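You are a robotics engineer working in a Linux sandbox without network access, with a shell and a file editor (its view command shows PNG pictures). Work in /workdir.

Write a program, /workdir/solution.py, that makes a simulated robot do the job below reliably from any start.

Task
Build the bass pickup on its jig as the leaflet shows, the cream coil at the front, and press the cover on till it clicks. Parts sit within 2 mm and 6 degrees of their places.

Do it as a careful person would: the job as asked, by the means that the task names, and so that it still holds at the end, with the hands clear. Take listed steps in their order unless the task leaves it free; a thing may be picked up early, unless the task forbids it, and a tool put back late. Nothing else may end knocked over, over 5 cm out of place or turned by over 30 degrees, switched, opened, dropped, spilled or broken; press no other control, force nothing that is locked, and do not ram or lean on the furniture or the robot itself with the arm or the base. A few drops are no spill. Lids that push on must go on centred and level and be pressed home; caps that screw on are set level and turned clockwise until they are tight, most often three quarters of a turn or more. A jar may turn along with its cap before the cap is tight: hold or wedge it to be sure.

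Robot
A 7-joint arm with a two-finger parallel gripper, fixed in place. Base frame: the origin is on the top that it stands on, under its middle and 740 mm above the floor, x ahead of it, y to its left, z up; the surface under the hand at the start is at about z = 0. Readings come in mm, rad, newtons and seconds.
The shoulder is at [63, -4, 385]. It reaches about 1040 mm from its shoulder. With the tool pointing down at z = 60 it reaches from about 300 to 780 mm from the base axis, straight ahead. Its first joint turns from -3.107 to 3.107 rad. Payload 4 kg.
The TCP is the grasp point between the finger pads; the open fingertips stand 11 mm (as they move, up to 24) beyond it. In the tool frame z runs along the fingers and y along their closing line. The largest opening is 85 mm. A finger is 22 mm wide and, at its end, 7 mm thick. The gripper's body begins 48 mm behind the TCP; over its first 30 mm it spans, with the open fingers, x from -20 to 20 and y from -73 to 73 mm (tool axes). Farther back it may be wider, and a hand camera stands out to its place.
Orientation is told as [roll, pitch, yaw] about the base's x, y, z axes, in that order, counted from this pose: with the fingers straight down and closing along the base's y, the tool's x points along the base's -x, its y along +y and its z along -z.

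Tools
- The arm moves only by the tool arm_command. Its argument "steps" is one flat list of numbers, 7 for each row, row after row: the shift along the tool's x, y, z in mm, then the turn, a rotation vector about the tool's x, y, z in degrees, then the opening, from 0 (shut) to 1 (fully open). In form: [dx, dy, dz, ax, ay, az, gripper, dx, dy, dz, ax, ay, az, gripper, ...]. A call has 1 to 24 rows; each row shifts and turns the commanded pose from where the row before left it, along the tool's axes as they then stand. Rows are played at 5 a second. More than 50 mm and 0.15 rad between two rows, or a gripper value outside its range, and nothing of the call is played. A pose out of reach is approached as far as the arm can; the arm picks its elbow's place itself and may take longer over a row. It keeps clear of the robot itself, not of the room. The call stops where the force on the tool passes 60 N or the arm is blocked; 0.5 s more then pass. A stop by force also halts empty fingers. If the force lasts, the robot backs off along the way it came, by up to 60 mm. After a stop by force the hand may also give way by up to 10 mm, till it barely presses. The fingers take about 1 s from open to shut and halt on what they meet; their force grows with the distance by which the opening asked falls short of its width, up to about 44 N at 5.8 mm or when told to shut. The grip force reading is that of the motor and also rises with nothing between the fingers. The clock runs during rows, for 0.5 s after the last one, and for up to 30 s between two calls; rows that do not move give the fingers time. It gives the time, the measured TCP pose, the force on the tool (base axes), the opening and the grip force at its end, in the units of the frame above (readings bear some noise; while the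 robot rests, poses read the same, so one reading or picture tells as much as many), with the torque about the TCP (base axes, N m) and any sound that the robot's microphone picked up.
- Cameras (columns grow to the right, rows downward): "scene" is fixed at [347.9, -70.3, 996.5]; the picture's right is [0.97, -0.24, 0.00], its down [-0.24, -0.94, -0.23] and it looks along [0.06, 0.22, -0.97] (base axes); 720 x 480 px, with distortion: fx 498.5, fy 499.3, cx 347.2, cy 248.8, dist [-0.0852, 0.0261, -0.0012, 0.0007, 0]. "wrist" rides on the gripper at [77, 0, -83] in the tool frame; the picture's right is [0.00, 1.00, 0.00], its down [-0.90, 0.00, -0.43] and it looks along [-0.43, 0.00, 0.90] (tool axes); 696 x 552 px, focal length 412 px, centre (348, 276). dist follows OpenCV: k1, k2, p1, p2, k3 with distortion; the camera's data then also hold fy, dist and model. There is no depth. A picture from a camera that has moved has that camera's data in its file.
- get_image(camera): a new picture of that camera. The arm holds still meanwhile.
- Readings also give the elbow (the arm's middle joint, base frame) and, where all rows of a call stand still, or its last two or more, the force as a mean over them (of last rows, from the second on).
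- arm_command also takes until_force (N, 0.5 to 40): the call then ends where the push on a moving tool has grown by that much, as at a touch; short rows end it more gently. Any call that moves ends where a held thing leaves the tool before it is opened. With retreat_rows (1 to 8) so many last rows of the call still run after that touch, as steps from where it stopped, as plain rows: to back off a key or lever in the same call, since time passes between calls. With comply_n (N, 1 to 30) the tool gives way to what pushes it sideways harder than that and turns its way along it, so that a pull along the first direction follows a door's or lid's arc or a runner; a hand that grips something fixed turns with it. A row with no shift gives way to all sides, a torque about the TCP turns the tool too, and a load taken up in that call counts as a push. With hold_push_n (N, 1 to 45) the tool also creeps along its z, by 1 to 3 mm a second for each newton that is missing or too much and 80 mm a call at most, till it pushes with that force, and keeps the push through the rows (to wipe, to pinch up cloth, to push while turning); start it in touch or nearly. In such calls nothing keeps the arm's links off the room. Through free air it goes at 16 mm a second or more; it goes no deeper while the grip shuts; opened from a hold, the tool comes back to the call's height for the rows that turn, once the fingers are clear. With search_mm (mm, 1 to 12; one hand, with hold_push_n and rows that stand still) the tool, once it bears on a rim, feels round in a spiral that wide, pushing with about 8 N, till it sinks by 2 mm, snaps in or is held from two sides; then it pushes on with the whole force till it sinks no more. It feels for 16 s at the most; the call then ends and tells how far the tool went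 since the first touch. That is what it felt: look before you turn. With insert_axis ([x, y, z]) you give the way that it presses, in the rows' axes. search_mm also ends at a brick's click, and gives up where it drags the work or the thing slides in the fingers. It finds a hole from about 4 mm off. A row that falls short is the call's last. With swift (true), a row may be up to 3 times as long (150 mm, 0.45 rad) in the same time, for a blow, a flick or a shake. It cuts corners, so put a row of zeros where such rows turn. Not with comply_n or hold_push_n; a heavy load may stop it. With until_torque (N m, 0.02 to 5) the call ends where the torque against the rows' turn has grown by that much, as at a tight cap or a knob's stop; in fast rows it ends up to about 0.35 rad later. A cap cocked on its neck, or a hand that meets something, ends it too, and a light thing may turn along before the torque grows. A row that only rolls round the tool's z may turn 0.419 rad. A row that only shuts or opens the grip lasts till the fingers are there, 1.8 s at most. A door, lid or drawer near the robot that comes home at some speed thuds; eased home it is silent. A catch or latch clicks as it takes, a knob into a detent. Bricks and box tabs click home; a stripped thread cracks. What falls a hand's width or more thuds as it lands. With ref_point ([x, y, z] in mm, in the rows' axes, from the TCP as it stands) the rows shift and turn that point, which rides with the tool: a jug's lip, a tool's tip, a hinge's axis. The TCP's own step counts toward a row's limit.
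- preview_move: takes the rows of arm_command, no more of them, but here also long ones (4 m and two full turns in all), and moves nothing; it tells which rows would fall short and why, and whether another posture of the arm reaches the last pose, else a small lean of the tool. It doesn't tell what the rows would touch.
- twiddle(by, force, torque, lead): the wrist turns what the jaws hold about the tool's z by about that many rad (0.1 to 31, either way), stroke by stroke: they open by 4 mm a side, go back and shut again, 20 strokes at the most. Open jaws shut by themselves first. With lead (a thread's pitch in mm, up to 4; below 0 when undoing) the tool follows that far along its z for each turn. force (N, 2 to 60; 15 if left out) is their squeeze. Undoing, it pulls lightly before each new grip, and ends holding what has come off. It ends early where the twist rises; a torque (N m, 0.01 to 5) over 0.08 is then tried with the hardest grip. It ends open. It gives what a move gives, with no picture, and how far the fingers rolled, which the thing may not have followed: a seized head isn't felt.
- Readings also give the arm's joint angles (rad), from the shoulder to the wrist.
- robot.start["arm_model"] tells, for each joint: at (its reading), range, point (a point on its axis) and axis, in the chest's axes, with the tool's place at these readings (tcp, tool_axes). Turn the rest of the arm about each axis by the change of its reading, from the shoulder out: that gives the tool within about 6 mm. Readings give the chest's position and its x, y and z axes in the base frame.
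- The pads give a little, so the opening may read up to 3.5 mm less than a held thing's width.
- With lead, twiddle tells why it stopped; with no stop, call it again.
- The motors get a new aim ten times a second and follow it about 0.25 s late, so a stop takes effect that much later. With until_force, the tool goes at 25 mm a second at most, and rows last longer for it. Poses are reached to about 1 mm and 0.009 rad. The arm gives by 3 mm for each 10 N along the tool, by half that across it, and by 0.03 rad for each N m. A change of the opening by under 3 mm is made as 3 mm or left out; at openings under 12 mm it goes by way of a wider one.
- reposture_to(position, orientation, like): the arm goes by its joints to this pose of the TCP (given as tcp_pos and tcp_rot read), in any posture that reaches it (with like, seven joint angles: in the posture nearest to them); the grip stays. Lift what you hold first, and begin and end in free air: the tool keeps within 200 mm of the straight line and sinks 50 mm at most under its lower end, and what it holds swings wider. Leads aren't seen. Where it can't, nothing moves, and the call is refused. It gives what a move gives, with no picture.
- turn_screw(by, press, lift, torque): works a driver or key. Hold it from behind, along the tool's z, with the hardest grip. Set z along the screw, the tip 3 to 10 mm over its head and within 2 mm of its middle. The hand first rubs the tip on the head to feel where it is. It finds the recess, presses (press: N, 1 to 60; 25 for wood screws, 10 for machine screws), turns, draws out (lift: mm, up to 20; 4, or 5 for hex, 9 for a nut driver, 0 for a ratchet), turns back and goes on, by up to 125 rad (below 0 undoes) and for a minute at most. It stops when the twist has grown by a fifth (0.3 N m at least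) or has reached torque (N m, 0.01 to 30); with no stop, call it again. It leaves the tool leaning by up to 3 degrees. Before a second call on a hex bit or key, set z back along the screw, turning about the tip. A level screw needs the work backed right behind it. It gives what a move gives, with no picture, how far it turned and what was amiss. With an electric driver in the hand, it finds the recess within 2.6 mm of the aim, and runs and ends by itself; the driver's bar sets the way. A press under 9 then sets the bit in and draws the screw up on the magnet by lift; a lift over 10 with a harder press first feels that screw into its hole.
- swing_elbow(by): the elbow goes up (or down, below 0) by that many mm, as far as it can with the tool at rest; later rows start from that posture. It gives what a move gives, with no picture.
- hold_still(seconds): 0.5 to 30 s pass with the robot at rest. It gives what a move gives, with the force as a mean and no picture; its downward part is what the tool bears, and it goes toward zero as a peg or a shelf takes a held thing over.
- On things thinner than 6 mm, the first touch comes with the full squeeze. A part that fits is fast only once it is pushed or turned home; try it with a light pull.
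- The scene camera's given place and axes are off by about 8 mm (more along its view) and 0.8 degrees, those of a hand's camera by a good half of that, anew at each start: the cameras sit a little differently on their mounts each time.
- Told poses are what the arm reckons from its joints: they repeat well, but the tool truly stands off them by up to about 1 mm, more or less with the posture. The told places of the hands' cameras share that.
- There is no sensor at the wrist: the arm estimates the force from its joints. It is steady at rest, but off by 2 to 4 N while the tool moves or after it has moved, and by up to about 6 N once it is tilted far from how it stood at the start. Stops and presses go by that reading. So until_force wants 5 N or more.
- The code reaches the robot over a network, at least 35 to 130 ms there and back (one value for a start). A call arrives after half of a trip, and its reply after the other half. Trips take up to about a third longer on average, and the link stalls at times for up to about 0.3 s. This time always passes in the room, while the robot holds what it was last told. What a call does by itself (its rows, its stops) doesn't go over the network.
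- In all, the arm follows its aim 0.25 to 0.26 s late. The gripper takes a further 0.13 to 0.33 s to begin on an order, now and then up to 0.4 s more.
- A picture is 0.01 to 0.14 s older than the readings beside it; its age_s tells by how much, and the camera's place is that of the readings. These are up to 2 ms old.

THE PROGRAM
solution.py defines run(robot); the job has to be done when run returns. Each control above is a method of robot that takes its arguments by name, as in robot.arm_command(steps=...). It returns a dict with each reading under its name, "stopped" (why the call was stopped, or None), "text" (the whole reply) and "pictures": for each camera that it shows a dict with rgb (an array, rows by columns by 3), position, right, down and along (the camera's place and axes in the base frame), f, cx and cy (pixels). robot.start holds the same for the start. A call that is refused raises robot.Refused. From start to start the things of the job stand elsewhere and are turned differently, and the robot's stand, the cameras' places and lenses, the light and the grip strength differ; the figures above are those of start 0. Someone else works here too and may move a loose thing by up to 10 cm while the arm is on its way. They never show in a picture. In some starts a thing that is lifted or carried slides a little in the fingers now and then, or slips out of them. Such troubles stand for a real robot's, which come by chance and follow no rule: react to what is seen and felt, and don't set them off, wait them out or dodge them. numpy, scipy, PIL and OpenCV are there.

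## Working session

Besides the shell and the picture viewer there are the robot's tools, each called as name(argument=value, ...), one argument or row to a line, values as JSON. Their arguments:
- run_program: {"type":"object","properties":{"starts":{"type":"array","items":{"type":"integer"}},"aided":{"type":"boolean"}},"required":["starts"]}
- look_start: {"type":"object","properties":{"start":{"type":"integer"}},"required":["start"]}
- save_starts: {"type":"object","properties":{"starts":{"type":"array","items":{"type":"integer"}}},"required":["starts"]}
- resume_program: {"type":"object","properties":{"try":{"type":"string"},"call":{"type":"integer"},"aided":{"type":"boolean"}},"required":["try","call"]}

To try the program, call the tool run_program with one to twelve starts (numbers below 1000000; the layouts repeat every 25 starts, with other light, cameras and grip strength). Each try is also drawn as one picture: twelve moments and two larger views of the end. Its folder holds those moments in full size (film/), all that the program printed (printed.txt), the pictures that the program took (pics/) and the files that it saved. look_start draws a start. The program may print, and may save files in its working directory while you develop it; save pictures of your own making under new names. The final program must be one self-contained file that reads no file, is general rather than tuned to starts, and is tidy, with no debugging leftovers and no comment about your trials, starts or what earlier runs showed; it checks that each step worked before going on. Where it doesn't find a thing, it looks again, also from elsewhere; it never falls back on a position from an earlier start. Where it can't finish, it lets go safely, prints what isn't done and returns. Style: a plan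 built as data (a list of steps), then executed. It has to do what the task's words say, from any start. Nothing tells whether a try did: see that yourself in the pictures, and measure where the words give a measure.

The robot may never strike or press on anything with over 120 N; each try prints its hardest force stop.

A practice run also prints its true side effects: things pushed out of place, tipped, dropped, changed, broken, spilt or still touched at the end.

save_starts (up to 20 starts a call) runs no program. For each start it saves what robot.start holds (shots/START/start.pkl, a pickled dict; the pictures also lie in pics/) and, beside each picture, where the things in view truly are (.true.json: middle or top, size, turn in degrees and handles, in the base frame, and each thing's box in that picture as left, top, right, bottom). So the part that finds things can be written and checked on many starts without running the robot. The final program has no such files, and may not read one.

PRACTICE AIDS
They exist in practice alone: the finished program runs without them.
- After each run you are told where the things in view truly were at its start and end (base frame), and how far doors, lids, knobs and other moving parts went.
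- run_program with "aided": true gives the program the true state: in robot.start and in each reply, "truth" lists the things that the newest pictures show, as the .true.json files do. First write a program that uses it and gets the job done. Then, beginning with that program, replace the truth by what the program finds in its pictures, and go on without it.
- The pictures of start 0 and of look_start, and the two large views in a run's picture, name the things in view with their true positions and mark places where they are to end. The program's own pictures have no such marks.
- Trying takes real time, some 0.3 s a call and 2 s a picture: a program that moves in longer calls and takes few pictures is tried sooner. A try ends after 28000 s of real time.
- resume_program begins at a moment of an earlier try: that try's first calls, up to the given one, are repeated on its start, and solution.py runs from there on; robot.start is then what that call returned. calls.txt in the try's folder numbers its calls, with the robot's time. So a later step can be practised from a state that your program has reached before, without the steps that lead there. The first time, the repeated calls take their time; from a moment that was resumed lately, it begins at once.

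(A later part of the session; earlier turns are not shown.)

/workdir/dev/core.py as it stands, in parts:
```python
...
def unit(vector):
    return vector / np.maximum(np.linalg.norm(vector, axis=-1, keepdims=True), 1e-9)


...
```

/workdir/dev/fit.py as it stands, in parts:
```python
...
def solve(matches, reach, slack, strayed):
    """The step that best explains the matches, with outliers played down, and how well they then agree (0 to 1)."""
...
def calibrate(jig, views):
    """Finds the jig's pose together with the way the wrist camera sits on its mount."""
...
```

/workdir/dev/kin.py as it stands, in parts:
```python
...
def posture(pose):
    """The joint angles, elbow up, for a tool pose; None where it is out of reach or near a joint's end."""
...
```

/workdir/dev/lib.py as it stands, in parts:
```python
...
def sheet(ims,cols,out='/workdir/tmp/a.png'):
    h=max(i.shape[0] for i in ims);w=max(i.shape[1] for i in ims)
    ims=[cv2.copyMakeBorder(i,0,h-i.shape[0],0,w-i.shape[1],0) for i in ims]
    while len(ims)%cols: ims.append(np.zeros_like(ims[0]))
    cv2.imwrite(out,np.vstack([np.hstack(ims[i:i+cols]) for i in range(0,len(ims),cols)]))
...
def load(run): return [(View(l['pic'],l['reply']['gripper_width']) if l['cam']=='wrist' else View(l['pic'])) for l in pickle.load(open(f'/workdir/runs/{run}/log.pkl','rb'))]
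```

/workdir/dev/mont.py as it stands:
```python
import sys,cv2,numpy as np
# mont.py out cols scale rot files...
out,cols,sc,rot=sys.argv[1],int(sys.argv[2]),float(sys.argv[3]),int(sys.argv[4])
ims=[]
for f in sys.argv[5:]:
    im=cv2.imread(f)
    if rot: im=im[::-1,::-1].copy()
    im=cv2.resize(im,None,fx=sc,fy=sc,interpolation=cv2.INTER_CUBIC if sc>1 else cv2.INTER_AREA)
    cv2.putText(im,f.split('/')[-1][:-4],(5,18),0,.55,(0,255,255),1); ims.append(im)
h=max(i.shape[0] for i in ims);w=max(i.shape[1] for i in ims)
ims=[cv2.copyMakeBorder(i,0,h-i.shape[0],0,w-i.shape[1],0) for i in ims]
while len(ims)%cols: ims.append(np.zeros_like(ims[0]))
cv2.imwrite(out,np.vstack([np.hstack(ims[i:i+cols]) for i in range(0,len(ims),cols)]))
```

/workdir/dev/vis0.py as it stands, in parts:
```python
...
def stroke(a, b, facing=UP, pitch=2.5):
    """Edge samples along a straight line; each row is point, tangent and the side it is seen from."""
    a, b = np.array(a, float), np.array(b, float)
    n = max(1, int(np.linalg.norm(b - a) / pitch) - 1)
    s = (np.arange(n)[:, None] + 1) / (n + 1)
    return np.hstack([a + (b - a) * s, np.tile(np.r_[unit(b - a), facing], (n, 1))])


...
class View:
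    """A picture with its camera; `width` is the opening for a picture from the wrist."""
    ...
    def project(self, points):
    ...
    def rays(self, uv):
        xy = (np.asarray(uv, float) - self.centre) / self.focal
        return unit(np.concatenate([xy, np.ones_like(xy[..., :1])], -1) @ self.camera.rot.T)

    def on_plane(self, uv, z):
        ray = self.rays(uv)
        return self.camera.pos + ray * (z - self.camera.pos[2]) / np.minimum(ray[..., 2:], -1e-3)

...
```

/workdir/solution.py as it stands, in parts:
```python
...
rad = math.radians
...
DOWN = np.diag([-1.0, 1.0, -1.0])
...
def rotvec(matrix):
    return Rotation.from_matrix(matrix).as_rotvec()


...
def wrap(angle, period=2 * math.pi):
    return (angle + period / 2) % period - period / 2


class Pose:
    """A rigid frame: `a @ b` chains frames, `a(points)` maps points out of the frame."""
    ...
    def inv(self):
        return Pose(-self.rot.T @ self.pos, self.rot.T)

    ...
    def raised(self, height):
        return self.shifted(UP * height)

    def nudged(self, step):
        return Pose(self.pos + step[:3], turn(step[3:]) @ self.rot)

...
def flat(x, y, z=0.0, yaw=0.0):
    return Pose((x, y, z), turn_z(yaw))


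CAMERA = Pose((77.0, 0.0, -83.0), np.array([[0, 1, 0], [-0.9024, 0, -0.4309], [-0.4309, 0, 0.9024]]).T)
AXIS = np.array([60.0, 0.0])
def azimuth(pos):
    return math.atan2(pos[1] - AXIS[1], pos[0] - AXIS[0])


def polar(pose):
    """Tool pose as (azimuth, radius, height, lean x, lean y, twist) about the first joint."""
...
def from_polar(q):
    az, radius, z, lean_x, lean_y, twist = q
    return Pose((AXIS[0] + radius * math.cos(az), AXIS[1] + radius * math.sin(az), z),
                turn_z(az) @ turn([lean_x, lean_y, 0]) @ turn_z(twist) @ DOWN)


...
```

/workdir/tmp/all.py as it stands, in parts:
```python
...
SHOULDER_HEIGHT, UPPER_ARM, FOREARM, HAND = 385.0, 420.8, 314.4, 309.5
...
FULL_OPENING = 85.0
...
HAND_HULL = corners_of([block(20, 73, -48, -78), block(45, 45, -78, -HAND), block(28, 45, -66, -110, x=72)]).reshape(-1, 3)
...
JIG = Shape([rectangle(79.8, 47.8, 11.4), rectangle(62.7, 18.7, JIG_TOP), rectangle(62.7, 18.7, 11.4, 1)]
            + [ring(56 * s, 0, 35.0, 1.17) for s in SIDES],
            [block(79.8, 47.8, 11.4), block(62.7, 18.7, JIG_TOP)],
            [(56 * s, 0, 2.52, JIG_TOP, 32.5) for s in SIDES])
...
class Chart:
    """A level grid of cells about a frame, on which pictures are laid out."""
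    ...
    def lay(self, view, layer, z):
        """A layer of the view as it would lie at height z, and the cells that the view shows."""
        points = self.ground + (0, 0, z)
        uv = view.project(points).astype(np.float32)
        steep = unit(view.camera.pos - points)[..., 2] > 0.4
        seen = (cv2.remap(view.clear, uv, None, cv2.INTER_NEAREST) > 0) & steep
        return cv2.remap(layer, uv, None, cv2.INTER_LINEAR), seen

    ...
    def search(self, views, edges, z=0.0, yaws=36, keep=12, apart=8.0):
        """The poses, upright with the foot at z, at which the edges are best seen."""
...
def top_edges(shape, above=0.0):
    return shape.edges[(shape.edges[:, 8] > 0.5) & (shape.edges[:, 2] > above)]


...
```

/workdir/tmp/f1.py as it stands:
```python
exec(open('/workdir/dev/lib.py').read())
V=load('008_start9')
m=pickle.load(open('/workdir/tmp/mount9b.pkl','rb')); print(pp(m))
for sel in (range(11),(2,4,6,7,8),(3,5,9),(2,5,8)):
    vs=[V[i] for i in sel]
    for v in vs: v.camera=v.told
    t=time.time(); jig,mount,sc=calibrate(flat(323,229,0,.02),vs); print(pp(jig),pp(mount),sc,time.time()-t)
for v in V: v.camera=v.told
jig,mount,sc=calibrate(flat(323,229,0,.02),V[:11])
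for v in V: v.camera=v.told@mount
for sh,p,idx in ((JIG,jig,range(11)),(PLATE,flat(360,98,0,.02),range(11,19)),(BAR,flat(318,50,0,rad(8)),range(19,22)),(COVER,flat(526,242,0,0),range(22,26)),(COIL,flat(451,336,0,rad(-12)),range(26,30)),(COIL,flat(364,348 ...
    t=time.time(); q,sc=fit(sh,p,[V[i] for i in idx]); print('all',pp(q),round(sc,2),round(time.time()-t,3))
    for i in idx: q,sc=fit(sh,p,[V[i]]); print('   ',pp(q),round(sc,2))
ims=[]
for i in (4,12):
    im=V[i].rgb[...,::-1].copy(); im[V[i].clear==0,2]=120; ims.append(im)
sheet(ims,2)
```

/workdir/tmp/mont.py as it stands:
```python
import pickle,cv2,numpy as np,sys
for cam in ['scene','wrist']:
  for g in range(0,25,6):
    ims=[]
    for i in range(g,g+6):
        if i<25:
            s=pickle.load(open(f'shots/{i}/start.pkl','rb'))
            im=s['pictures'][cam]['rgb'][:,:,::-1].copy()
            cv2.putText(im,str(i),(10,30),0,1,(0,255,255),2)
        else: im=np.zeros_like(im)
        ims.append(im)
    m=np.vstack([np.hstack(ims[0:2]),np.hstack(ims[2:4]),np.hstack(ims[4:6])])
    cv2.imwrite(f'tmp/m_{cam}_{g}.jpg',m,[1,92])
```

View /workdir/tmp/a.png

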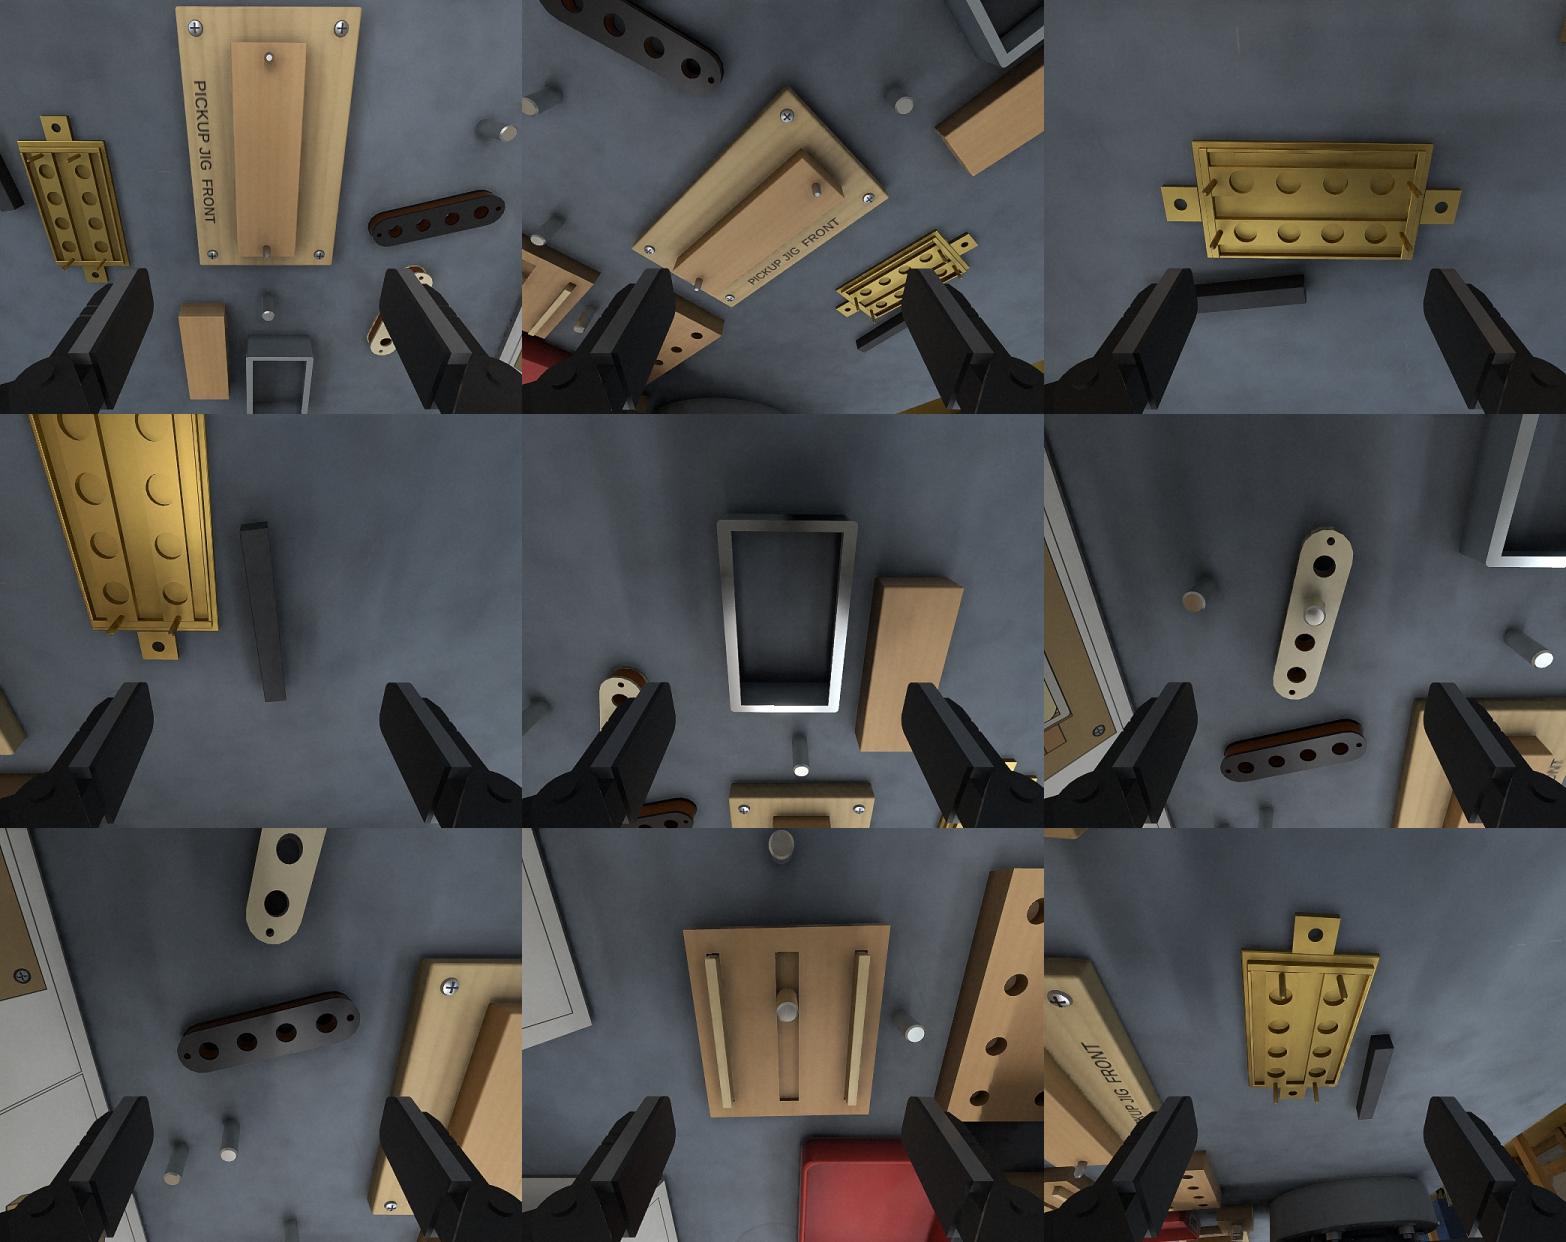

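```bash
cd /workdir && sed -i "s/print(pp(m))/print(m[0],np.degrees(rotvec(m[1])))/" tmp/f1.py && python tmp/f1.py
```

```text
[-2.71 -0.09  4.02] [ 0.32  0.28 -0.09]
(320.95 230.66 0.40 | 0.03 -0.02 -0.07) (-2.75 -0.21 3.79 | 0.28 0.30 -0.08) 0.877613246174898 0.3133728504180908
(320.99 230.76 0.41 | 0.03 -0.01 -0.26) (-2.37 -0.48 3.84 | 0.22 0.18 0.09) 0.8939712106812234 0.1493701934814453
(320.96 230.57 0.09 | 0.07 -0.05 0.17) (-3.00 0.10 3.97 | 0.38 0.37 -0.31) 0.8699408616661578 0.08663821220397949
(321.02 230.59 0.19 | 0.00 0.01 0.08) (-2.89 -0.57 4.03 | 0.23 0.34 -0.20) 0.8975327315717291 0.08890390396118164
all (320.95 230.66 0.40 | 0.04 -0.02 -0.07) 0.88 0.115
    (320.79 230.63 0.54 | -0.00 -0.08 -0.07) 0.93
    (320.85 230.70 0.33 | -0.00 -0.03 -0.08) 0.94
    (321.03 230.57 0.52 | 0.01 -0.02 -0.07) 0.92
    (320.96 230.65 0.33 | 0.02 -0.00 -0.07) 0.93
    (320.84 230.69 0.37 | 0.00 0.03 -0.09) 0.89
    (320.98 230.67 0.23 | -0.01 0.04 -0.07) 0.9
    (320.97 230.61 0.29 | -0.01 -0.01 -0.08) 0.93
    (321.07 230.57 0.69 | 0.02 0.02 -0.07) 0.9
    (320.93 230.76 0.48 | 0.05 -0.02 -0.05) 0.89
    (320.88 230.52 0.38 | 0.15 -0.04 -0.12) 0.78
    (321.02 230.67 0.40 | 0.05 -0.05 -0.07) 0.92
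all (359.90 99.69 0.55 | -0.05 -0.00 -0.40) 0.7 0.167
    (359.81 99.67 0.97 | 0.03 -0.05 -0.38) 0.73
    (359.98 99.93 0.82 | 0.06 -0.03 -0.39) 0.82
    (360.02 99.90 0.83 | -0.11 -0.03 -0.42) 0.83
    (359.84 99.70 0.33 | 0.05 0.02 -0.38) 0.74
    (360.04 99.70 0.64 | 0.02 0.04 -0.36) 0.72
    (360.00 99.54 0.49 | 0.03 0.05 -0.36) 0.75
    (359.72 99.66 0.69 | 0.00 -0.02 -0.10) 0.58
    (359.78 99.56 0.60 | 0.02 -0.00 -0.33) 0.78
all (317.46 52.05 0.07 | -0.00 -0.02 7.16) 0.77 0.012
    (317.73 51.88 -0.20 | -0.03 0.00 7.11) 0.88
    (317.35 52.14 -0.22 | -0.00 -0.00 7.13) 0.72
    (317.38 52.07 -0.01 | 0.02 0.00 7.13) 0.71
all (528.41 242.16 0.44 | 0.05 0.05 -0.44) 0.86 0.029
    (524.26 242.17 0.48 | 0.00 -0.01 -0.47) 0.78
    (528.50 242.19 0.61 | 0.00 0.03 -0.47) 0.94
    (528.41 242.01 0.47 | 0.04 -0.01 -0.42) 0.81
    (528.21 242.11 0.49 | 0.05 -0.01 -0.46) 0.93
all (451.03 338.06 0.46 | 0.00 0.05 -12.76) 0.81 0.022
    (451.38 338.17 0.45 | -0.00 0.01 -12.79) 0.9
    (451.14 337.93 0.66 | -0.00 0.01 -12.79) 0.88
    (450.95 338.12 0.57 | 0.01 0.00 -12.80) 0.9
    (450.98 337.81 0.62 | -0.02 0.01 -12.78) 0.89
all (365.52 347.54 0.25 | -0.01 0.03 -75.06) 0.82 0.023
    (365.64 347.50 0.35 | 0.00 -0.01 -75.00) 0.91
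    (365.62 347.53 0.33 | 0.02 0.00 -75.04) 0.89
    (365.43 347.48 0.36 | 0.00 -0.00 -75.08) 0.78
    (365.31 347.67 0.22 | -0.00 0.03 -75.04) 0.78
all (134.60 290.46 9.01 | -0.03 -0.00 1.31) 0.81 0.012
    (134.75 290.67 8.96 | -0.00 0.00 1.30) 0.67
    (134.53 290.36 8.85 | -0.02 0.00 1.34) 0.9
    (134.55 290.48 9.03 | -0.00 0.00 1.32) 0.92
all (466.75 385.77 -0.21 | 0.01 0.00 0.00) 0.44 0.016
    (466.46 385.79 -0.02 | -0.00 0.01 -0.00) 0.37
    (467.22 386.07 -0.05 | 0.00 0.00 0.00) 0.42
    (466.62 385.56 0.03 | 0.00 0.00 0.00) 0.5
    (466.76 386.01 0.11 | 0.00 -0.00 -0.00) 0.57
```

```bash
cd /workdir && cat > dev/arm.py <<'E'


# ---------------------------------------------------------------- moving the arm

class Setback(Exception):
    """A move or a check went wrong; the step looks again and starts over."""


def rows_along(curve, step=42.0):
    """Cuts a curve of poses, given for 0 to 1, into rows that the arm accepts."""
    count = 1
    while True:
        poses = [curve(k / count) for k in range(count + 1)]
        moves = [a.inv() @ b for a, b in zip(poses, poses[1:])]
        excess = max(max(np.linalg.norm(move.pos) / step, np.linalg.norm(rotvec(move.rot)) / 0.14) for move in moves)
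        if excess <= 1.0001:
            return poses[1:]
        count = math.ceil(count * excess)


def line(start, goal, step=42.0):
    change = np.r_[goal.pos - start.pos, rotvec(goal.rot @ start.rot.T)]
    return rows_along(lambda share: start.nudged(change * share), step)


def sweep(start, goal, last_joint, bow):
    """A path that never winds the wrist past its end: straight for bow 0, round the first joint for bow 1."""
    first, last = polar(start), polar(goal)
    first[5] = last_joint - math.pi + wrap(first[5] - last_joint + math.pi)
    last[0] = first[0] + wrap(last[0] - first[0])

    def curve(share):
        values = first + (last - first) * share
        pos = bow * from_polar(*values).pos + (1 - bow) * (start.pos + (goal.pos - start.pos) * share)
        return from_polar(*polar(Pose(pos, DOWN))[:3], *values[3:])
    return rows_along(curve)


class Arm:
    def __init__(self, robot):
        self.robot = robot
        self.mount = Pose()
        self.opening = FULL_OPENING
        self.read(robot.start)
        self.aim = self.pose

    def read(self, reply):
        self.reply = reply
        self.pose = Pose(reply["tcp_pos"], Rotation.from_euler("xyz", reply["tcp_rot"]).as_matrix() @ DOWN)
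        self.width = reply["gripper_width"]
        self.force = np.array(reply["force"])
        self.joints = np.array(reply["joint angles"])

    def play(self, poses, **options):
        """Sends the poses as rows, and tells whether the arm got to the last one."""
        for first in range(0, len(poses), 24):
            steps = []
            for pose in poses[first:first + 24]:
                move = self.aim.inv() @ pose
                steps += [*move.pos, *np.degrees(rotvec(move.rot)), self.opening / FULL_OPENING]
                self.aim = pose
            self.read(self.robot.arm_command(steps=[float(value) for value in steps], **options))
            if self.reply["stopped"] or np.linalg.norm(self.pose.pos - self.aim.pos) > 15:
                self.aim = self.pose
                return False
        return True

    def grip(self, opening):
        self.opening = float(np.clip(opening, 0, FULL_OPENING))
        self.play([self.aim] * 2)

    def raise_elbow(self):
        """Brings the elbow back up where it has drifted sideways."""
        upright = posture(self.pose)
        sag = 0 if upright is None else SHOULDER_HEIGHT + UPPER_ARM * math.cos(upright[1]) - self.reply["elbow"][2]
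        if sag > 25:
            self.read(self.robot.swing_elbow(by=float(sag)))
            self.aim = self.pose

    def look(self):
        return View(self.robot.get_image(camera="wrist")["pictures"]["wrist"], self.width, self.mount)
E
cat > dev/bench.py <<'E'


# ---------------------------------------------------------------- the bench

LEAFLET_TOP, LEAFLET_SLOPE = 270.0, rad(55)
BENCH_END = 385.0
OVER_ALL = 305.0
GAZE = np.array([-math.sin(rad(18)), 0.0, math.cos(rad(18))])


class Bench:
    """What is known of the room: the jig's frame (y away from its front), the leaflet behind it, the loose things."""

    def __init__(self, jig):
        self.jig = jig
        self.leaflet = None
        self.things = []

    def allows(self, tool, floor=36.0):
        """Whether the arm reaches the pose with its hand clear of the table, the leaflet and the bench's end."""
        if posture(tool) is None:
            return False
        hull = self.jig.inv()(tool(HAND_HULL))
        points = np.vstack([hull, self.jig.inv()(tool([(x, y, 15) for x in (-45, 45) for y in (-50, 50)]))])
        low = points[points[:, 2] < LEAFLET_TOP]
        if self.leaflet is None:
            return len(low) == 0
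        behind = hull[:, 1] - self.leaflet - hull[:, 2] / math.tan(LEAFLET_SLOPE)
        return hull[:, 2].min() > floor and hull[:, 0].max() < BENCH_END and not (behind[hull[:, 2] < LEAFLET_TOP] > -6).any()

    def viewpoint(self, target, distance, twist=-math.pi, lean=0.0):
        """A tool pose from which the wrist camera sees the target, as near as can be to this twist and outward lean."""
        options = [(abs(more_lean) + 0.25 * abs(more_twist) + 0.1 * farther, more_lean, more_twist, farther)
                   for more_lean in range(-36, 61, 12) for more_twist in range(-120, 121, 30) for farther in (0, 40, 90)]
        for _, more_lean, more_twist, farther in sorted(options):
            rot = from_polar(azimuth(target), 1, 0, 0, -lean - rad(more_lean), twist + rad(more_twist)).rot
            tool = Pose(target - rot @ (CAMERA.pos + GAZE * (distance + farther)), rot)
            if tool.pos[2] > 85 and self.allows(tool, 70.0) and np.linalg.norm(tool.pos[:2] - AXIS) > 190:
                return tool
        return None

    def route(self, start, goal, last_joint, height):
        """Rows from one pose to another: up, across at a safe height, and down."""
        for level in (height, height + 50, height + 120, OVER_ALL):
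            first, last = (pose.raised(max(0.0, level - pose.pos[2])) for pose in (start, goal))
            for bow in (0.0, 0.5, 1.0):
                across = sweep(first, last, last_joint, bow)
                if all(self.allows(pose, 60.0) for pose in across[len(across) // 6:]):
                    return line(start, first) + across + line(last, goal)
        return None
E
cat > dev/s1.py <<'E'
import pickle,time
def run(robot):
    arm=Arm(robot); log=[]
    def look(tag):
        o=robot.get_image(camera='wrist'); pic=o['pictures']['wrist']
        log.append(dict(tag=tag,cam='wrist',pic=pic,reply={k:v for k,v in arm.reply.items() if k!='pictures'},truth=o.get('truth')))
        return View(pic,arm.width,arm.mount)
    def go(goal,h=100):
        rows=bench.route(arm.aim,goal,arm.joints[6],h)
        if rows is None:
            print('no route'); first=arm.aim.raised(max(0,OVER_ALL-arm.aim.pos[2])); last=goal.raised(max(0,OVER_ALL-goal.pos[2]))
            rows=line(arm.aim,first)+sweep(first,last,arm.joints[6],1.0)+line(last,goal)
        ok=arm.play(rows+[goal]); q=posture(goal); e=arm.reply['elbow'][2]; j=arm.joints
        arm.raise_elbow()
        print(ok,len(rows),np.round(polar(goal),2),'err',np.round(arm.pose.pos-goal.pos,1),'sag %.0f->%.0f'%(385+420.8*math.cos(q[1])-e,385+420.8*math.cos(q[1])-arm.reply['elbow'][2]),np.round(j-q,2),arm.reply['time'])
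    np.set_printoptions(suppress=True,linewidth=200)
    scene=View(robot.start['pictures']['scene'])
    sc,jig=Chart(flat(200,0),700,850,2.5).search([scene],top_edges(JIG),yaws=45,keep=1,apart=30)[0]
    if jig.inv()([*AXIS,0])[1]>0: jig=jig@flat(0,0,0,math.pi)
    bench=Bench(jig)
    high=[]
    for t,tw in (((0,0,0),-math.pi),((0,150,0),-math.pi)):
        go(bench.viewpoint(jig(t),410,tw),OVER_ALL); high.append(look('high'))
    sc,p=Chart(jig,120,120,1.5).search(high,top_edges(JIG),yaws=60,keep=1)[0]
    jig=flat(*p.pos[:2],0,jig.yaw+wrap(p.yaw-jig.yaw,math.pi)); bench.jig=jig; bench.leaflet=195
    views=[]
    for tw,ln in ((-180,0),(-270,0),(-225,22),(-135,-15),(-90,0),(-180,25)):
        go(bench.viewpoint(jig((0,0,20)),190,rad(tw),rad(ln))); views.append(look('jig'))
    jig,arm.mount,sc=calibrate(jig,views); print('jig',jig.pos,math.degrees(jig.yaw),sc,arm.mount.pos)
    bench.jig=flat(*jig.pos[:2],0,jig.yaw)
    for k,u in enumerate((-250,-125,0,125,250)):
        for v in (-150,-10,130)[::1 if k%2 else -1]:
            g=bench.viewpoint(jig((u,v,0)),290)
            if g is None: print('no view',u,v); continue
            go(g); look('survey')
    pickle.dump(log,open('log.pkl','wb'))
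E
echo core kin vis0 shapes vis1 fit arm bench > dev/ORDER
cat > dev/mk.sh <<'E'
#!/bin/bash
cd /workdir/dev; for n in $(cat ORDER) "$@"; do cat $n.py; done > ../solution.py; python -m py_compile ../solution.py && wc -l ../solution.py
E
chmod +x dev/mk.sh; dev/mk.sh s1; python - <<'E'
exec(open('/workdir/dev/lib.py').read())
L=pickle.load(open('/workdir/runs/008_start9/log.pkl','rb'))
for l in L[::4]:
    r=l['reply']; p=Pose(r["tcp_pos"], Rotation.from_euler("xyz", r["tcp_rot"]).as_matrix() @ DOWN)
    print(posture(p),r['joint angles'])
E
```

```text
614 ../solution.py
None [0.436, 0.679, -0.332, 2.128, 0.524, 0.419, 1.955]
[0.69 0.75 0.   1.87 0.03 0.69 0.07] [0.883, 0.763, 0.293, 1.874, -0.272, 0.712, 0.358]
[ 0.66  0.67  0.    2.12  0.02  0.35 -2.24] [1.225, 0.817, 0.824, 2.147, -1.038, 0.663, -1.223]
[ 0.25  0.83  0.    2.32  0.88 -0.01  0.44] [0.236, 0.834, -0.012, 2.316, 0.262, -0.007, 1.068]
[ 0.3   0.93  0.    1.82 -0.01  0.82 -0.21] [-0.178, 1.127, -0.773, 1.798, -2.384, -1.042, 2.222]
[ 0.19  0.84  0.    2.44  0.23 -0.06 -0.42] [-0.41, 1.11, -0.852, 2.417, -1.471, -0.738, 1.304]
[ 0.5   0.96  0.    1.54  0.01  0.65 -2.09] [-0.101, 1.613, -1.562, 1.517, -1.525, -1.567, 0.152]
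[ 0.74  0.95  0.    1.58  0.01  0.61 -2.32] [0.119, 1.614, -1.548, 1.55, -1.524, -1.553, -0.099]
None [0.194, 1.518, -1.426, 1.745, -1.599, -1.426, -0.363]
None [0.578, 1.593, -1.543, 2.194, -1.541, -1.573, -0.681]
```

run_program(
  starts=[0,14],
  aided=true,
)

```text
start 0: the program ran to its end; ended at 62 s after 46 calls; force stops 0; side effects: none; picture: runs/009_start0/film.png
truly, at the start (base frame, mm): pickup base plate middle [604.0, 163.0, 22.0], turned 151.0 degrees; ceramic bar middle [214.0, 81.0, 5.0], turned -139.0 degrees; maple spacer middle [143.0, 305.0, 14.0], turned 8.0 degrees; cream coil middle [494.0, 333.0, 6.0], turned 1.0 degrees; maple spacer middle [133.0, 372.0, 14.0], turned 8.0 degrees; black coil middle [389.0, 322.0, 6.0], turned 36.0 degrees; pole piece middle [257.0, 321.0, 12.0], turned 22.0 degrees; pole piece middle [291.0, 153.0, 12.0], turned 144.0 degrees; pole piece middle [364.0, 389.0, 12.0], turned 21.0 degrees; pole piece middle [342.0, 94.0, 12.0], turned -95.0 degrees; pole piece middle [273.0, 106.0, 12.0], turned -124.0 degrees; pole piece middle [310.0, 388.0, 12.0], turned -11.0 degrees; pole piece middle [473.0, 385.0, 12.0], turned -45.0 degrees; pole piece middle [302.0, 313.0, 12.0], turned 65.0 degrees; pickup cover middle [517.0, 271.0, 12.0], turned -9.0 degrees; leaflet middle [376.0, 530.0, 133.0], turned -6.0 degrees
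truly, at the end (base frame, mm): pickup base plate middle [604.0, 163.0, 22.0], turned 151.0 degrees; ceramic bar middle [214.0, 81.0, 5.0], turned -139.0 degrees; maple spacer middle [143.0, 305.0, 14.0], turned 8.0 degrees; cream coil middle [494.0, 333.0, 6.0], turned 1.0 degrees; maple spacer middle [133.0, 372.0, 14.0], turned 8.0 degrees; black coil middle [389.0, 322.0, 6.0], turned 36.0 degrees; pole piece middle [291.0, 153.0, 12.0], turned 144.0 degrees; pole piece middle [342.0, 94.0, 12.0], turned -95.0 degrees; pole piece middle [273.0, 106.0, 12.0], turned -124.0 degrees; pole piece middle [302.0, 313.0, 12.0], turned 65.0 degrees; pickup cover middle [517.0, 271.0, 12.0], turned -9.0 degrees; plate block middle [535.0, 158.0, 8.0], turned 31.0 degrees
   -0.71 -0.04  0.72] 18.2
True 14 [  0.68 363.12 117.72  -0.01   0.26  -2.32] err [-0.1 -0.4 -0.3] sag 1->1 [ 0.09 -0.    0.13  0.01 -0.12  0.    0.12] 21.9
True 8 [  0.67 350.57 117.7    0.     0.    -1.52] err [-1.  -0.  -0.1] sag 1->1 [-0.07  0.   -0.09  0.    0.17 -0.   -0.16] 24.4
True 14 [  0.72 318.14 200.74  -0.    -0.23  -3.14] err [-0.4 -0.4 -0.5] sag 1->1 [ 0.26  0.    0.32  0.01 -0.45  0.02  0.47] 28.2
jig [321.40484991 229.85104996   0.57066163] -0.1475988522857114 0.8394987248418815 [-1.43433963  1.537467   -0.52184938]
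True 9 [  1.54 373.3  193.15   0.     0.    -3.14] err [-0.7 -0.2 -0.7] sag 0->0 [-0.02  0.   -0.02  0.    0.02 -0.01 -0.01] 31.1
True 6 [  1.52 233.4  193.04   0.     0.    -3.14] err [ 0.2 -0.4 -0.2] sag 1->1 [-0.22  0.01 -0.25 -0.    0.17  0.   -0.18] 33.6
True 6 [  1.43 197.96 200.87   0.     0.42  -3.14] err [ 0.2 -0.2 -0.2] sag 2->2 [-0.19  0.02 -0.24 -0.01  0.11  0.01 -0.13] 35.9
True 10 [  0.53 198.32 278.7    0.     0.    -3.14] err [-0.3 -1.1 -0.3] sag 1->1 [ 0.12 -0.01  0.12  0.01  0.01 -0.   -0.  ] 38.8
True 7 [  1.02 271.6  193.21   0.     0.    -3.14] err [-0.4 -0.2  0.1] sag 1->1 [-0.08  0.   -0.09  0.    0.07 -0.   -0.08] 41.1
True 6 [  1.21 397.87 193.31   0.     0.    -3.14] err [-0.4 -0.5 -0.6] sag 1->1 [-0.08  0.01 -0.12  0.    0.1  -0.   -0.09] 43.2
True 6 [  0.94 457.59 193.47   0.     0.    -3.14] err [-0.3 -1.  -0.7] sag 0->0 [-0.03  0.   -0.05  0.    0.04 -0.   -0.04] 45.3
True 6 [  0.7  354.16 193.37   0.     0.    -3.14] err [-0.1 -0.4 -0.1] sag 0->0 [-0.01 -0.   -0.    0.    0.    0.    0.01] 47.4
True 6 [  0.3  285.57 193.27   0.     0.    -3.14] err [-0.8 -0.4  0.6] sag -0->-0 [ 0.07 -0.01  0.1   0.01 -0.08  0.    0.09] 49.5
True 5 [  0.2  406.74 193.43   0.     0.    -3.14] err [-0.3 -0.9  0.2] sag 0->0 [ 0.11 -0.    0.16  0.01 -0.13  0.    0.13] 51.5
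True 6 [  0.52 457.   193.53   0.     0.    -3.14] err [-0.4 -0.4 -0.1] sag -0->-0 [ 0.04 -0.    0.07  0.01 -0.06 -0.    0.05] 53.6
True 6 [  0.75 540.66 193.64   0.     0.    -3.14] err [ 0.4 -0.4  0.2] sag 0->0 [ 0.   -0.    0.01 -0.   -0.01  0.    0.01] 55.8
True 6 [  0.61 637.84 193.8    0.     0.    -3.14] err [-0.3 -0.6 -0.2] sag -0->-0 [ 0.02  0.    0.04 -0.   -0.03  0.    0.02] 57.9
True 6 [  0.4  569.   193.69   0.     0.    -3.14] err [-0.4 -0.8  0.1] sag 1->1 [ 0.05 -0.    0.1   0.   -0.08  0.    0.06] 60.0
True 6 [  0.15 529.73 193.59   0.     0.    -3.14] err [-0.3 -0.8  0.5] sag -0->-0 [ 0.08 -0.    0.14  0.01 -0.12  0.    0.1 ] 62.2

start 14: the program ran to its end; ended at 61 s after 47 calls; force stops 0; side effects: none; picture: runs/009_start14/film.png
truly, at the start (base frame, mm): pickup base plate middle [601.0, -437.0, 10.0], turned 47.0 degrees; ceramic bar middle [506.0, -393.0, 5.0], turned -117.0 degrees; maple spacer middle [567.0, -128.0, 14.0], turned -33.0 degrees; cream coil middle [876.0, -329.0, 6.0], turned 87.0 degrees; maple spacer middle [604.0, -71.0, 14.0], turned -33.0 degrees; black coil middle [717.0, -201.0, 6.0], turned -117.0 degrees; pole piece middle [461.0, -360.0, 12.0], turned 78.0 degrees; pole piece middle [417.0, -272.0, 12.0], turned -107.0 degrees; pole piece middle [497.0, -300.0, 12.0], turned 104.0 degrees; pole piece middle [349.0, -246.0, 12.0], turned 149.0 degrees; pole piece middle [775.0, -303.0, 12.0], turned -99.0 degrees; pole piece middle [627.0, -184.0, 12.0], turned -27.0 degrees; pole piece middle [670.0, -161.0, 12.0], turned -91.0 degrees; pole piece middle [559.0, -358.0, 12.0], turned -79.0 degrees; pickup cover middle [765.0, -395.0, 12.0], turned -50.0 degrees; pole block middle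 [491.0, -208.0, 8.0], turned -45.0 degrees
truly, at the end (base frame, mm): pickup base plate middle [601.0, -437.0, 10.0], turned 47.0 degrees; ceramic bar middle [506.0, -393.0, 5.0], turned -117.0 degrees; maple spacer middle [567.0, -128.0, 14.0], turned -33.0 degrees; cream coil middle [876.0, -329.0, 6.0], turned 87.0 degrees; maple spacer middle [604.0, -71.0, 14.0], turned -33.0 degrees; black coil middle [717.0, -201.0, 6.0], turned -117.0 degrees; pole piece middle [461.0, -360.0, 12.0], turned 78.0 degrees; pole piece middle [417.0, -272.0, 12.0], turned -107.0 degrees; pole piece middle [497.0, -300.0, 12.0], turned 104.0 degrees; pole piece middle [349.0, -246.0, 12.0], turned 149.0 degrees; pole piece middle [775.0, -303.0, 12.0], turned -99.0 degrees; pole piece middle [627.0, -184.0, 12.0], turned -27.0 degrees; pole piece middle [670.0, -161.0, 12.0], turned -91.0 degrees; pole piece middle [559.0, -358.0, 12.0], turned -79.0 degrees; pickup cover middle [765.0, -395.0, 12.0], turned -50.0 degrees; plate block middle [725.0, -470.0, 8.0], turned -45.0 degrees
0.12 -0.01  0.41  0.02 -0.37] 18.2
True 14 [ -0.52 644.27 118.24  -0.     0.05  -2.34] err [-0.7 -0.1  0.5] sag 36->6 [-0.24  0.1  -0.7  -0.02  0.68  0.11 -0.32] 23.7
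True 8 [ -0.52 652.19 117.7    0.     0.    -1.54] err [ 0.8 -0.   0.3] sag 14->14 [-0.16  0.04 -0.41 -0.01  0.41  0.04 -0.21] 26.2
True 14 [ -0.5  594.07 100.82   0.    -0.44  -3.14] err [ 0.6 -0.6  0.3] sag 0->0 [ 0.   -0.    0.   -0.   -0.04 -0.    0.04] 29.9
jig [ 635.64629697 -310.18958119   -0.24890348] -45.00754327715988 0.8226328535050629 [ 1.32936567 -2.54957466  0.88236184]
True 9 [ -0.08 505.19 192.32   0.     0.    -3.14] err [ 0.5  0.1 -0.9] sag 1->1 [-0.01  0.   -0.02 -0.    0.02  0.   -0.01] 32.8
True 6 [ -0.34 428.85 192.42   0.     0.    -3.14] err [ 0.2  0.  -0.9] sag 1->1 [ 0.03  0.    0.04  0.   -0.03 -0.    0.04] 34.9
True 6 [ -0.69 390.86 192.52   0.     0.    -3.14] err [ 0.3 -0.1 -0.4] sag 1->1 [ 0.09  0.    0.13  0.   -0.1  -0.    0.1 ] 37.0
True 5 [ -0.71 515.39 192.59   0.     0.    -3.14] err [ 0.9 -0.5 -0.1] sag 1->1 [ 0.09 -0.    0.14  0.   -0.12  0.    0.1 ] 38.9
True 6 [ -0.44 544.56 192.49   0.     0.    -3.14] err [ 0.8 -0.3 -0.4] sag 2->2 [ 0.05  0.    0.08 -0.   -0.07  0.01  0.05] 41.0
True 6 [ -0.22 606.2  192.39   0.     0.    -3.14] err [ 0.3  0.  -0.8] sag 2->2 [ 0.02  0.    0.04 -0.   -0.03  0.    0.02] 43.0
True 5 [ -0.32 714.98 192.46   0.     0.    -3.14] err [ 1.2 -0.1  0. ] sag -1->-1 [ 0.01 -0.    0.07  0.01 -0.06 -0.01  0.02] 45.2
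True 6 [ -0.51 663.71 192.56   0.     0.    -3.14] err [ 0.5  0.3 -0.4] sag -0->-0 [ 0.03 -0.    0.08  0.   -0.07 -0.    0.04] 47.3
True 6 [ -0.73 640.11 192.67   0.     0.    -3.14] err [1.2 0.2 0.5] sag -1->-1 [ 0.05 -0.    0.12  0.   -0.1  -0.    0.06] 49.4
True 5 [ -0.74 724.56 191.15  -0.    -0.21  -3.14] err [ 1.5 -0.3  0. ] sag 1->1 [ 0.05  0.    0.12 -0.01 -0.12  0.01  0.06] 51.3
True 6 [ -0.55 744.36 191.05   0.    -0.21  -3.14] err [1.3 0.5 0.2] sag 1->1 [ 0.03  0.    0.1  -0.   -0.09  0.    0.04] 53.4
True 5 [ -0.39 748.9  181.    -0.    -0.42  -3.14] err [ 0.8  0.2 -0.6] sag 1->1 [ 0.03  0.    0.07 -0.   -0.07  0.01  0.04] 55.3
True 5 [ -0.44 829.07 163.2    0.    -0.63  -3.14] err [ 0.7  0.3 -0.9] sag 1->1 [ 0.02  0.    0.05 -0.   -0.1   0.    0.06] 57.1
True 5 [ -0.59 827.31 181.17   0.    -0.42  -3.14] err [0.8 0.9 0.2] sag -3->-3 [ 0.03 -0.01  0.1   0.02 -0.1  -0.01  0.04] 59.0
True 6 [ -0.74 810.27 181.28  -0.    -0.42  -3.14] err [1.  0.3 0.8] sag 0->0 [ 0.03 -0.    0.1   0.   -0.13  0.    0.06] 61.1
```

```bash
cd /workdir && cat >> dev/lib.py <<'E'
def survey(run):
    L=pickle.load(open(f'/workdir/runs/{run}/log.pkl','rb'))
    V=[View(l['pic'],l['reply']['gripper_width']) for l in L]
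    high=[v for v,l in zip(V,L) if l['tag']=='high']; jv=[v for v,l in zip(V,L) if l['tag']=='jig']
    k=int(run.split('start')[1])%25
    s=pickle.load(open(f'/workdir/shots/{k}/start.pkl','rb'))
    sc,jig=Chart(flat(200,0),700,850,2.5).search([View(s['pictures']['scene'])],top_edges(JIG),yaws=45,keep=1,apart=30)[0]
    if jig.inv()([*AXIS,0])[1]>0: jig=jig@flat(0,0,0,math.pi)
    sc,p=Chart(jig,120,120,1.5).search(high,top_edges(JIG),yaws=60,keep=1)[0]
    jig=flat(*p.pos[:2],0,jig.yaw+wrap(p.yaw-jig.yaw,math.pi))
    jig,mount,sc=calibrate(jig,jv)
    for v in V: v.camera=v.told@mount
    T=[]
    for l in L:
        for t in l['truth'] or []:
            if not any(t['name']==u['name'] and np.linalg.norm(np.subtract(t['centre'],u['centre']))<3 for u in T): T.append(t)
    return jig,V,L,T
E
cat > tmp/o1.py <<'E'
exec(open('/workdir/dev/lib.py').read())
ims=[]
for run in sys.argv[1:]:
    jig,V,L,T=survey(run)
    ch=Chart(flat(*jig.pos[:2],0,jig.yaw),450,300,1.0)
    best=np.zeros(ch.size); out=np.zeros(ch.size+(3,),np.uint8); cnt=np.zeros(ch.size)
    for v,l in zip(V,L):
        if l['tag']!='survey': continue
        im,seen=ch.lay(v,v.rgb,0); st=unit(v.camera.pos-ch.ground)[...,2]*seen; m=st>best; out[m]=im[m]; best=np.maximum(best,st); cnt+=seen
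    ims.append(out[::-1,:,::-1]); ims.append(cv2.applyColorMap((cnt*30).clip(0,255).astype(np.uint8)[::-1],cv2.COLORMAP_JET)[:,150:750:1])
    for t in T:
        if t['name'] in('leaflet','slotted block','pole block','plate block'): print(t['name'],jig.inv()(t['centre']),t['yaw']-math.degrees(jig.yaw))
sheet(ims,2)
E
python tmp/o1.py 009_start0 009_start14
```

```text
leaflet [ 53.99 300.39 132.14] -5.852401147714288
pole block [-177.32  -30.3     7.68] 0.1475988522857114
slotted block [-183.68  107.68    5.59] 8.14759885228571
plate block [213.79 -71.3    7.2 ] 31.14759885228571
pole block [-174.53  -30.05    8.33] 0.0075432771598826776
leaflet [ 21.37 319.9  133.47] 2.0075432771598827
plate block [176.2  -49.8    8.11] 0.0075432771598826776
slotted block [-185.16  113.49    6.44] 12.007543277159883
```

View /workdir/tmp/a.png

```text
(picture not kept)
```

```bash
cd /workdir && ls dev && cat > tmp/o2.py <<'E'
exec(open('/workdir/dev/lib.py').read())
jig,V,L,T=survey('009_start0')
ims=[]
for i in (9,10,11,12,16,0):
    v=V[i]; im=(255*(v.rgb[...,::-1]/255.)**.6).astype(np.uint8).copy()
    for z,c in ((0,(0,255,0)),(60,(0,255,255)),(100,(255,0,255))):
        P=np.vstack([stroke((81,-130,z),(81,185,z),pitch=10),stroke((81,185,z),(-80,185,z),pitch=10)])[:,:3]
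        for u in v.project(P): cv2.circle(im,tuple(np.round(u).astype(int)),1,c,-1)
    ims.append(cv2.resize(im,None,fx=.75,fy=.75,interpolation=cv2.INTER_AREA)); print(i,v.camera.pos)
sheet(ims,3)
E
python tmp/o2.py
```

```text
ORDER
arm.py
base.py
bench.py
core.py
core_old.py
e1.py
e2.py
e3.py
e4.py
e5.py
fit.py
kin.py
lib.py
meas.py
mk.sh
mont.py
s1.py
shapes.py
vis0.py
vis0_old.py
vis1.py
9 [ 76.01 308.61 277.63]
10 [101.   298.4  247.41]
11 [296.37 139.04 363.23]
12 [242.56 295.47 277.73]
16 [405.57 106.23 278.53]
0 [426.58 326.59 391.84]
```

View /workdir/tmp/a.png

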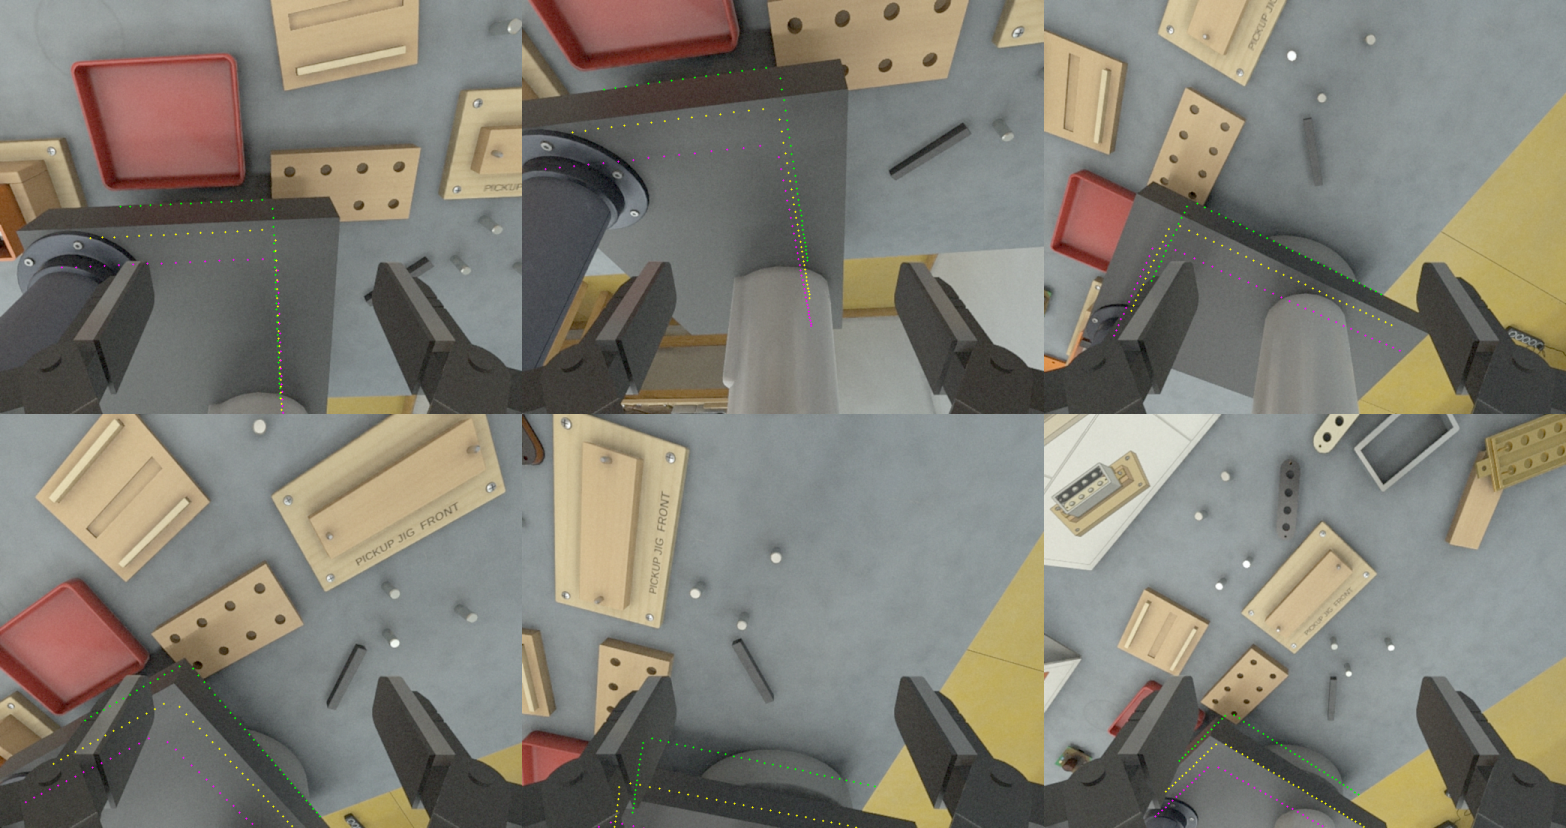

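```bash
cd /workdir && cat > tmp/o3.py <<'E'
exec(open('/workdir/dev/lib.py').read())
jig,V,L,T=survey('009_start0')
def tri(obs):
    A=np.zeros((3,3));b=np.zeros(3)
    for i,u in obs:
        r=V[i].rays(np.array(u)/.75); M=np.eye(3)-np.outer(r,r); A+=M;b+=M@V[i].camera.pos
    return np.linalg.solve(A,b)
print(tri([(9,(339,216)),(10,(326,88)),(12,(169,272)),(11,(1137-1044,197))]))
print(tri([(9,(329,198)),(10,(321,60)),(12,(187,245)),(11,(1148-1044,183))]))
print(V[11].on_plane(np.array([1428-1044,333])/.75,130), V[9].on_plane(np.array([19,230])/.75,130),V[9].on_plane(np.array([78,262])/.75,135))
for k in range(25):
    s=pickle.load(open(f'/workdir/shots/{k}/start.pkl','rb')); print(np.round(s['pictures']['scene']['position']),end='')
E
python tmp/o3.py; python dev/mont.py tmp/a.png 3 .7 0 shots/{2,21,10,20,7,3}/pics/000_scene.png
```

```text
[120.61 216.48 103.6 ]
[122.57 216.76  73.32]
[141.04 -99.87 130.  ] [-60.34 231.66 130.  ] [-30.8  212.47 135.  ]
[348. -70. 996.][-105. -188.  669.][-207.    2.  801.][ -59. -390.  941.][ 529. -516. 1017.][-156.  -23.  861.][-474. -340.  782.][-141.  -62.  791.][ -75. -273.  700.][109.  24. 949.][-131. -198.  691.][-191. -375.  586.][ 342. -306.  962.][ 77. 163. 679.][-103. -376.  722.][ 499. -636. 1068.][ -46. -181.  778.][-221. -221.  669.][ 324. -491.  940.][ 549. -606.  982.][-412.   -2.  645.][435. 226. 916.][-256. -149.  622.][  43. -107.  835.][ 641. -601.  944.]
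```

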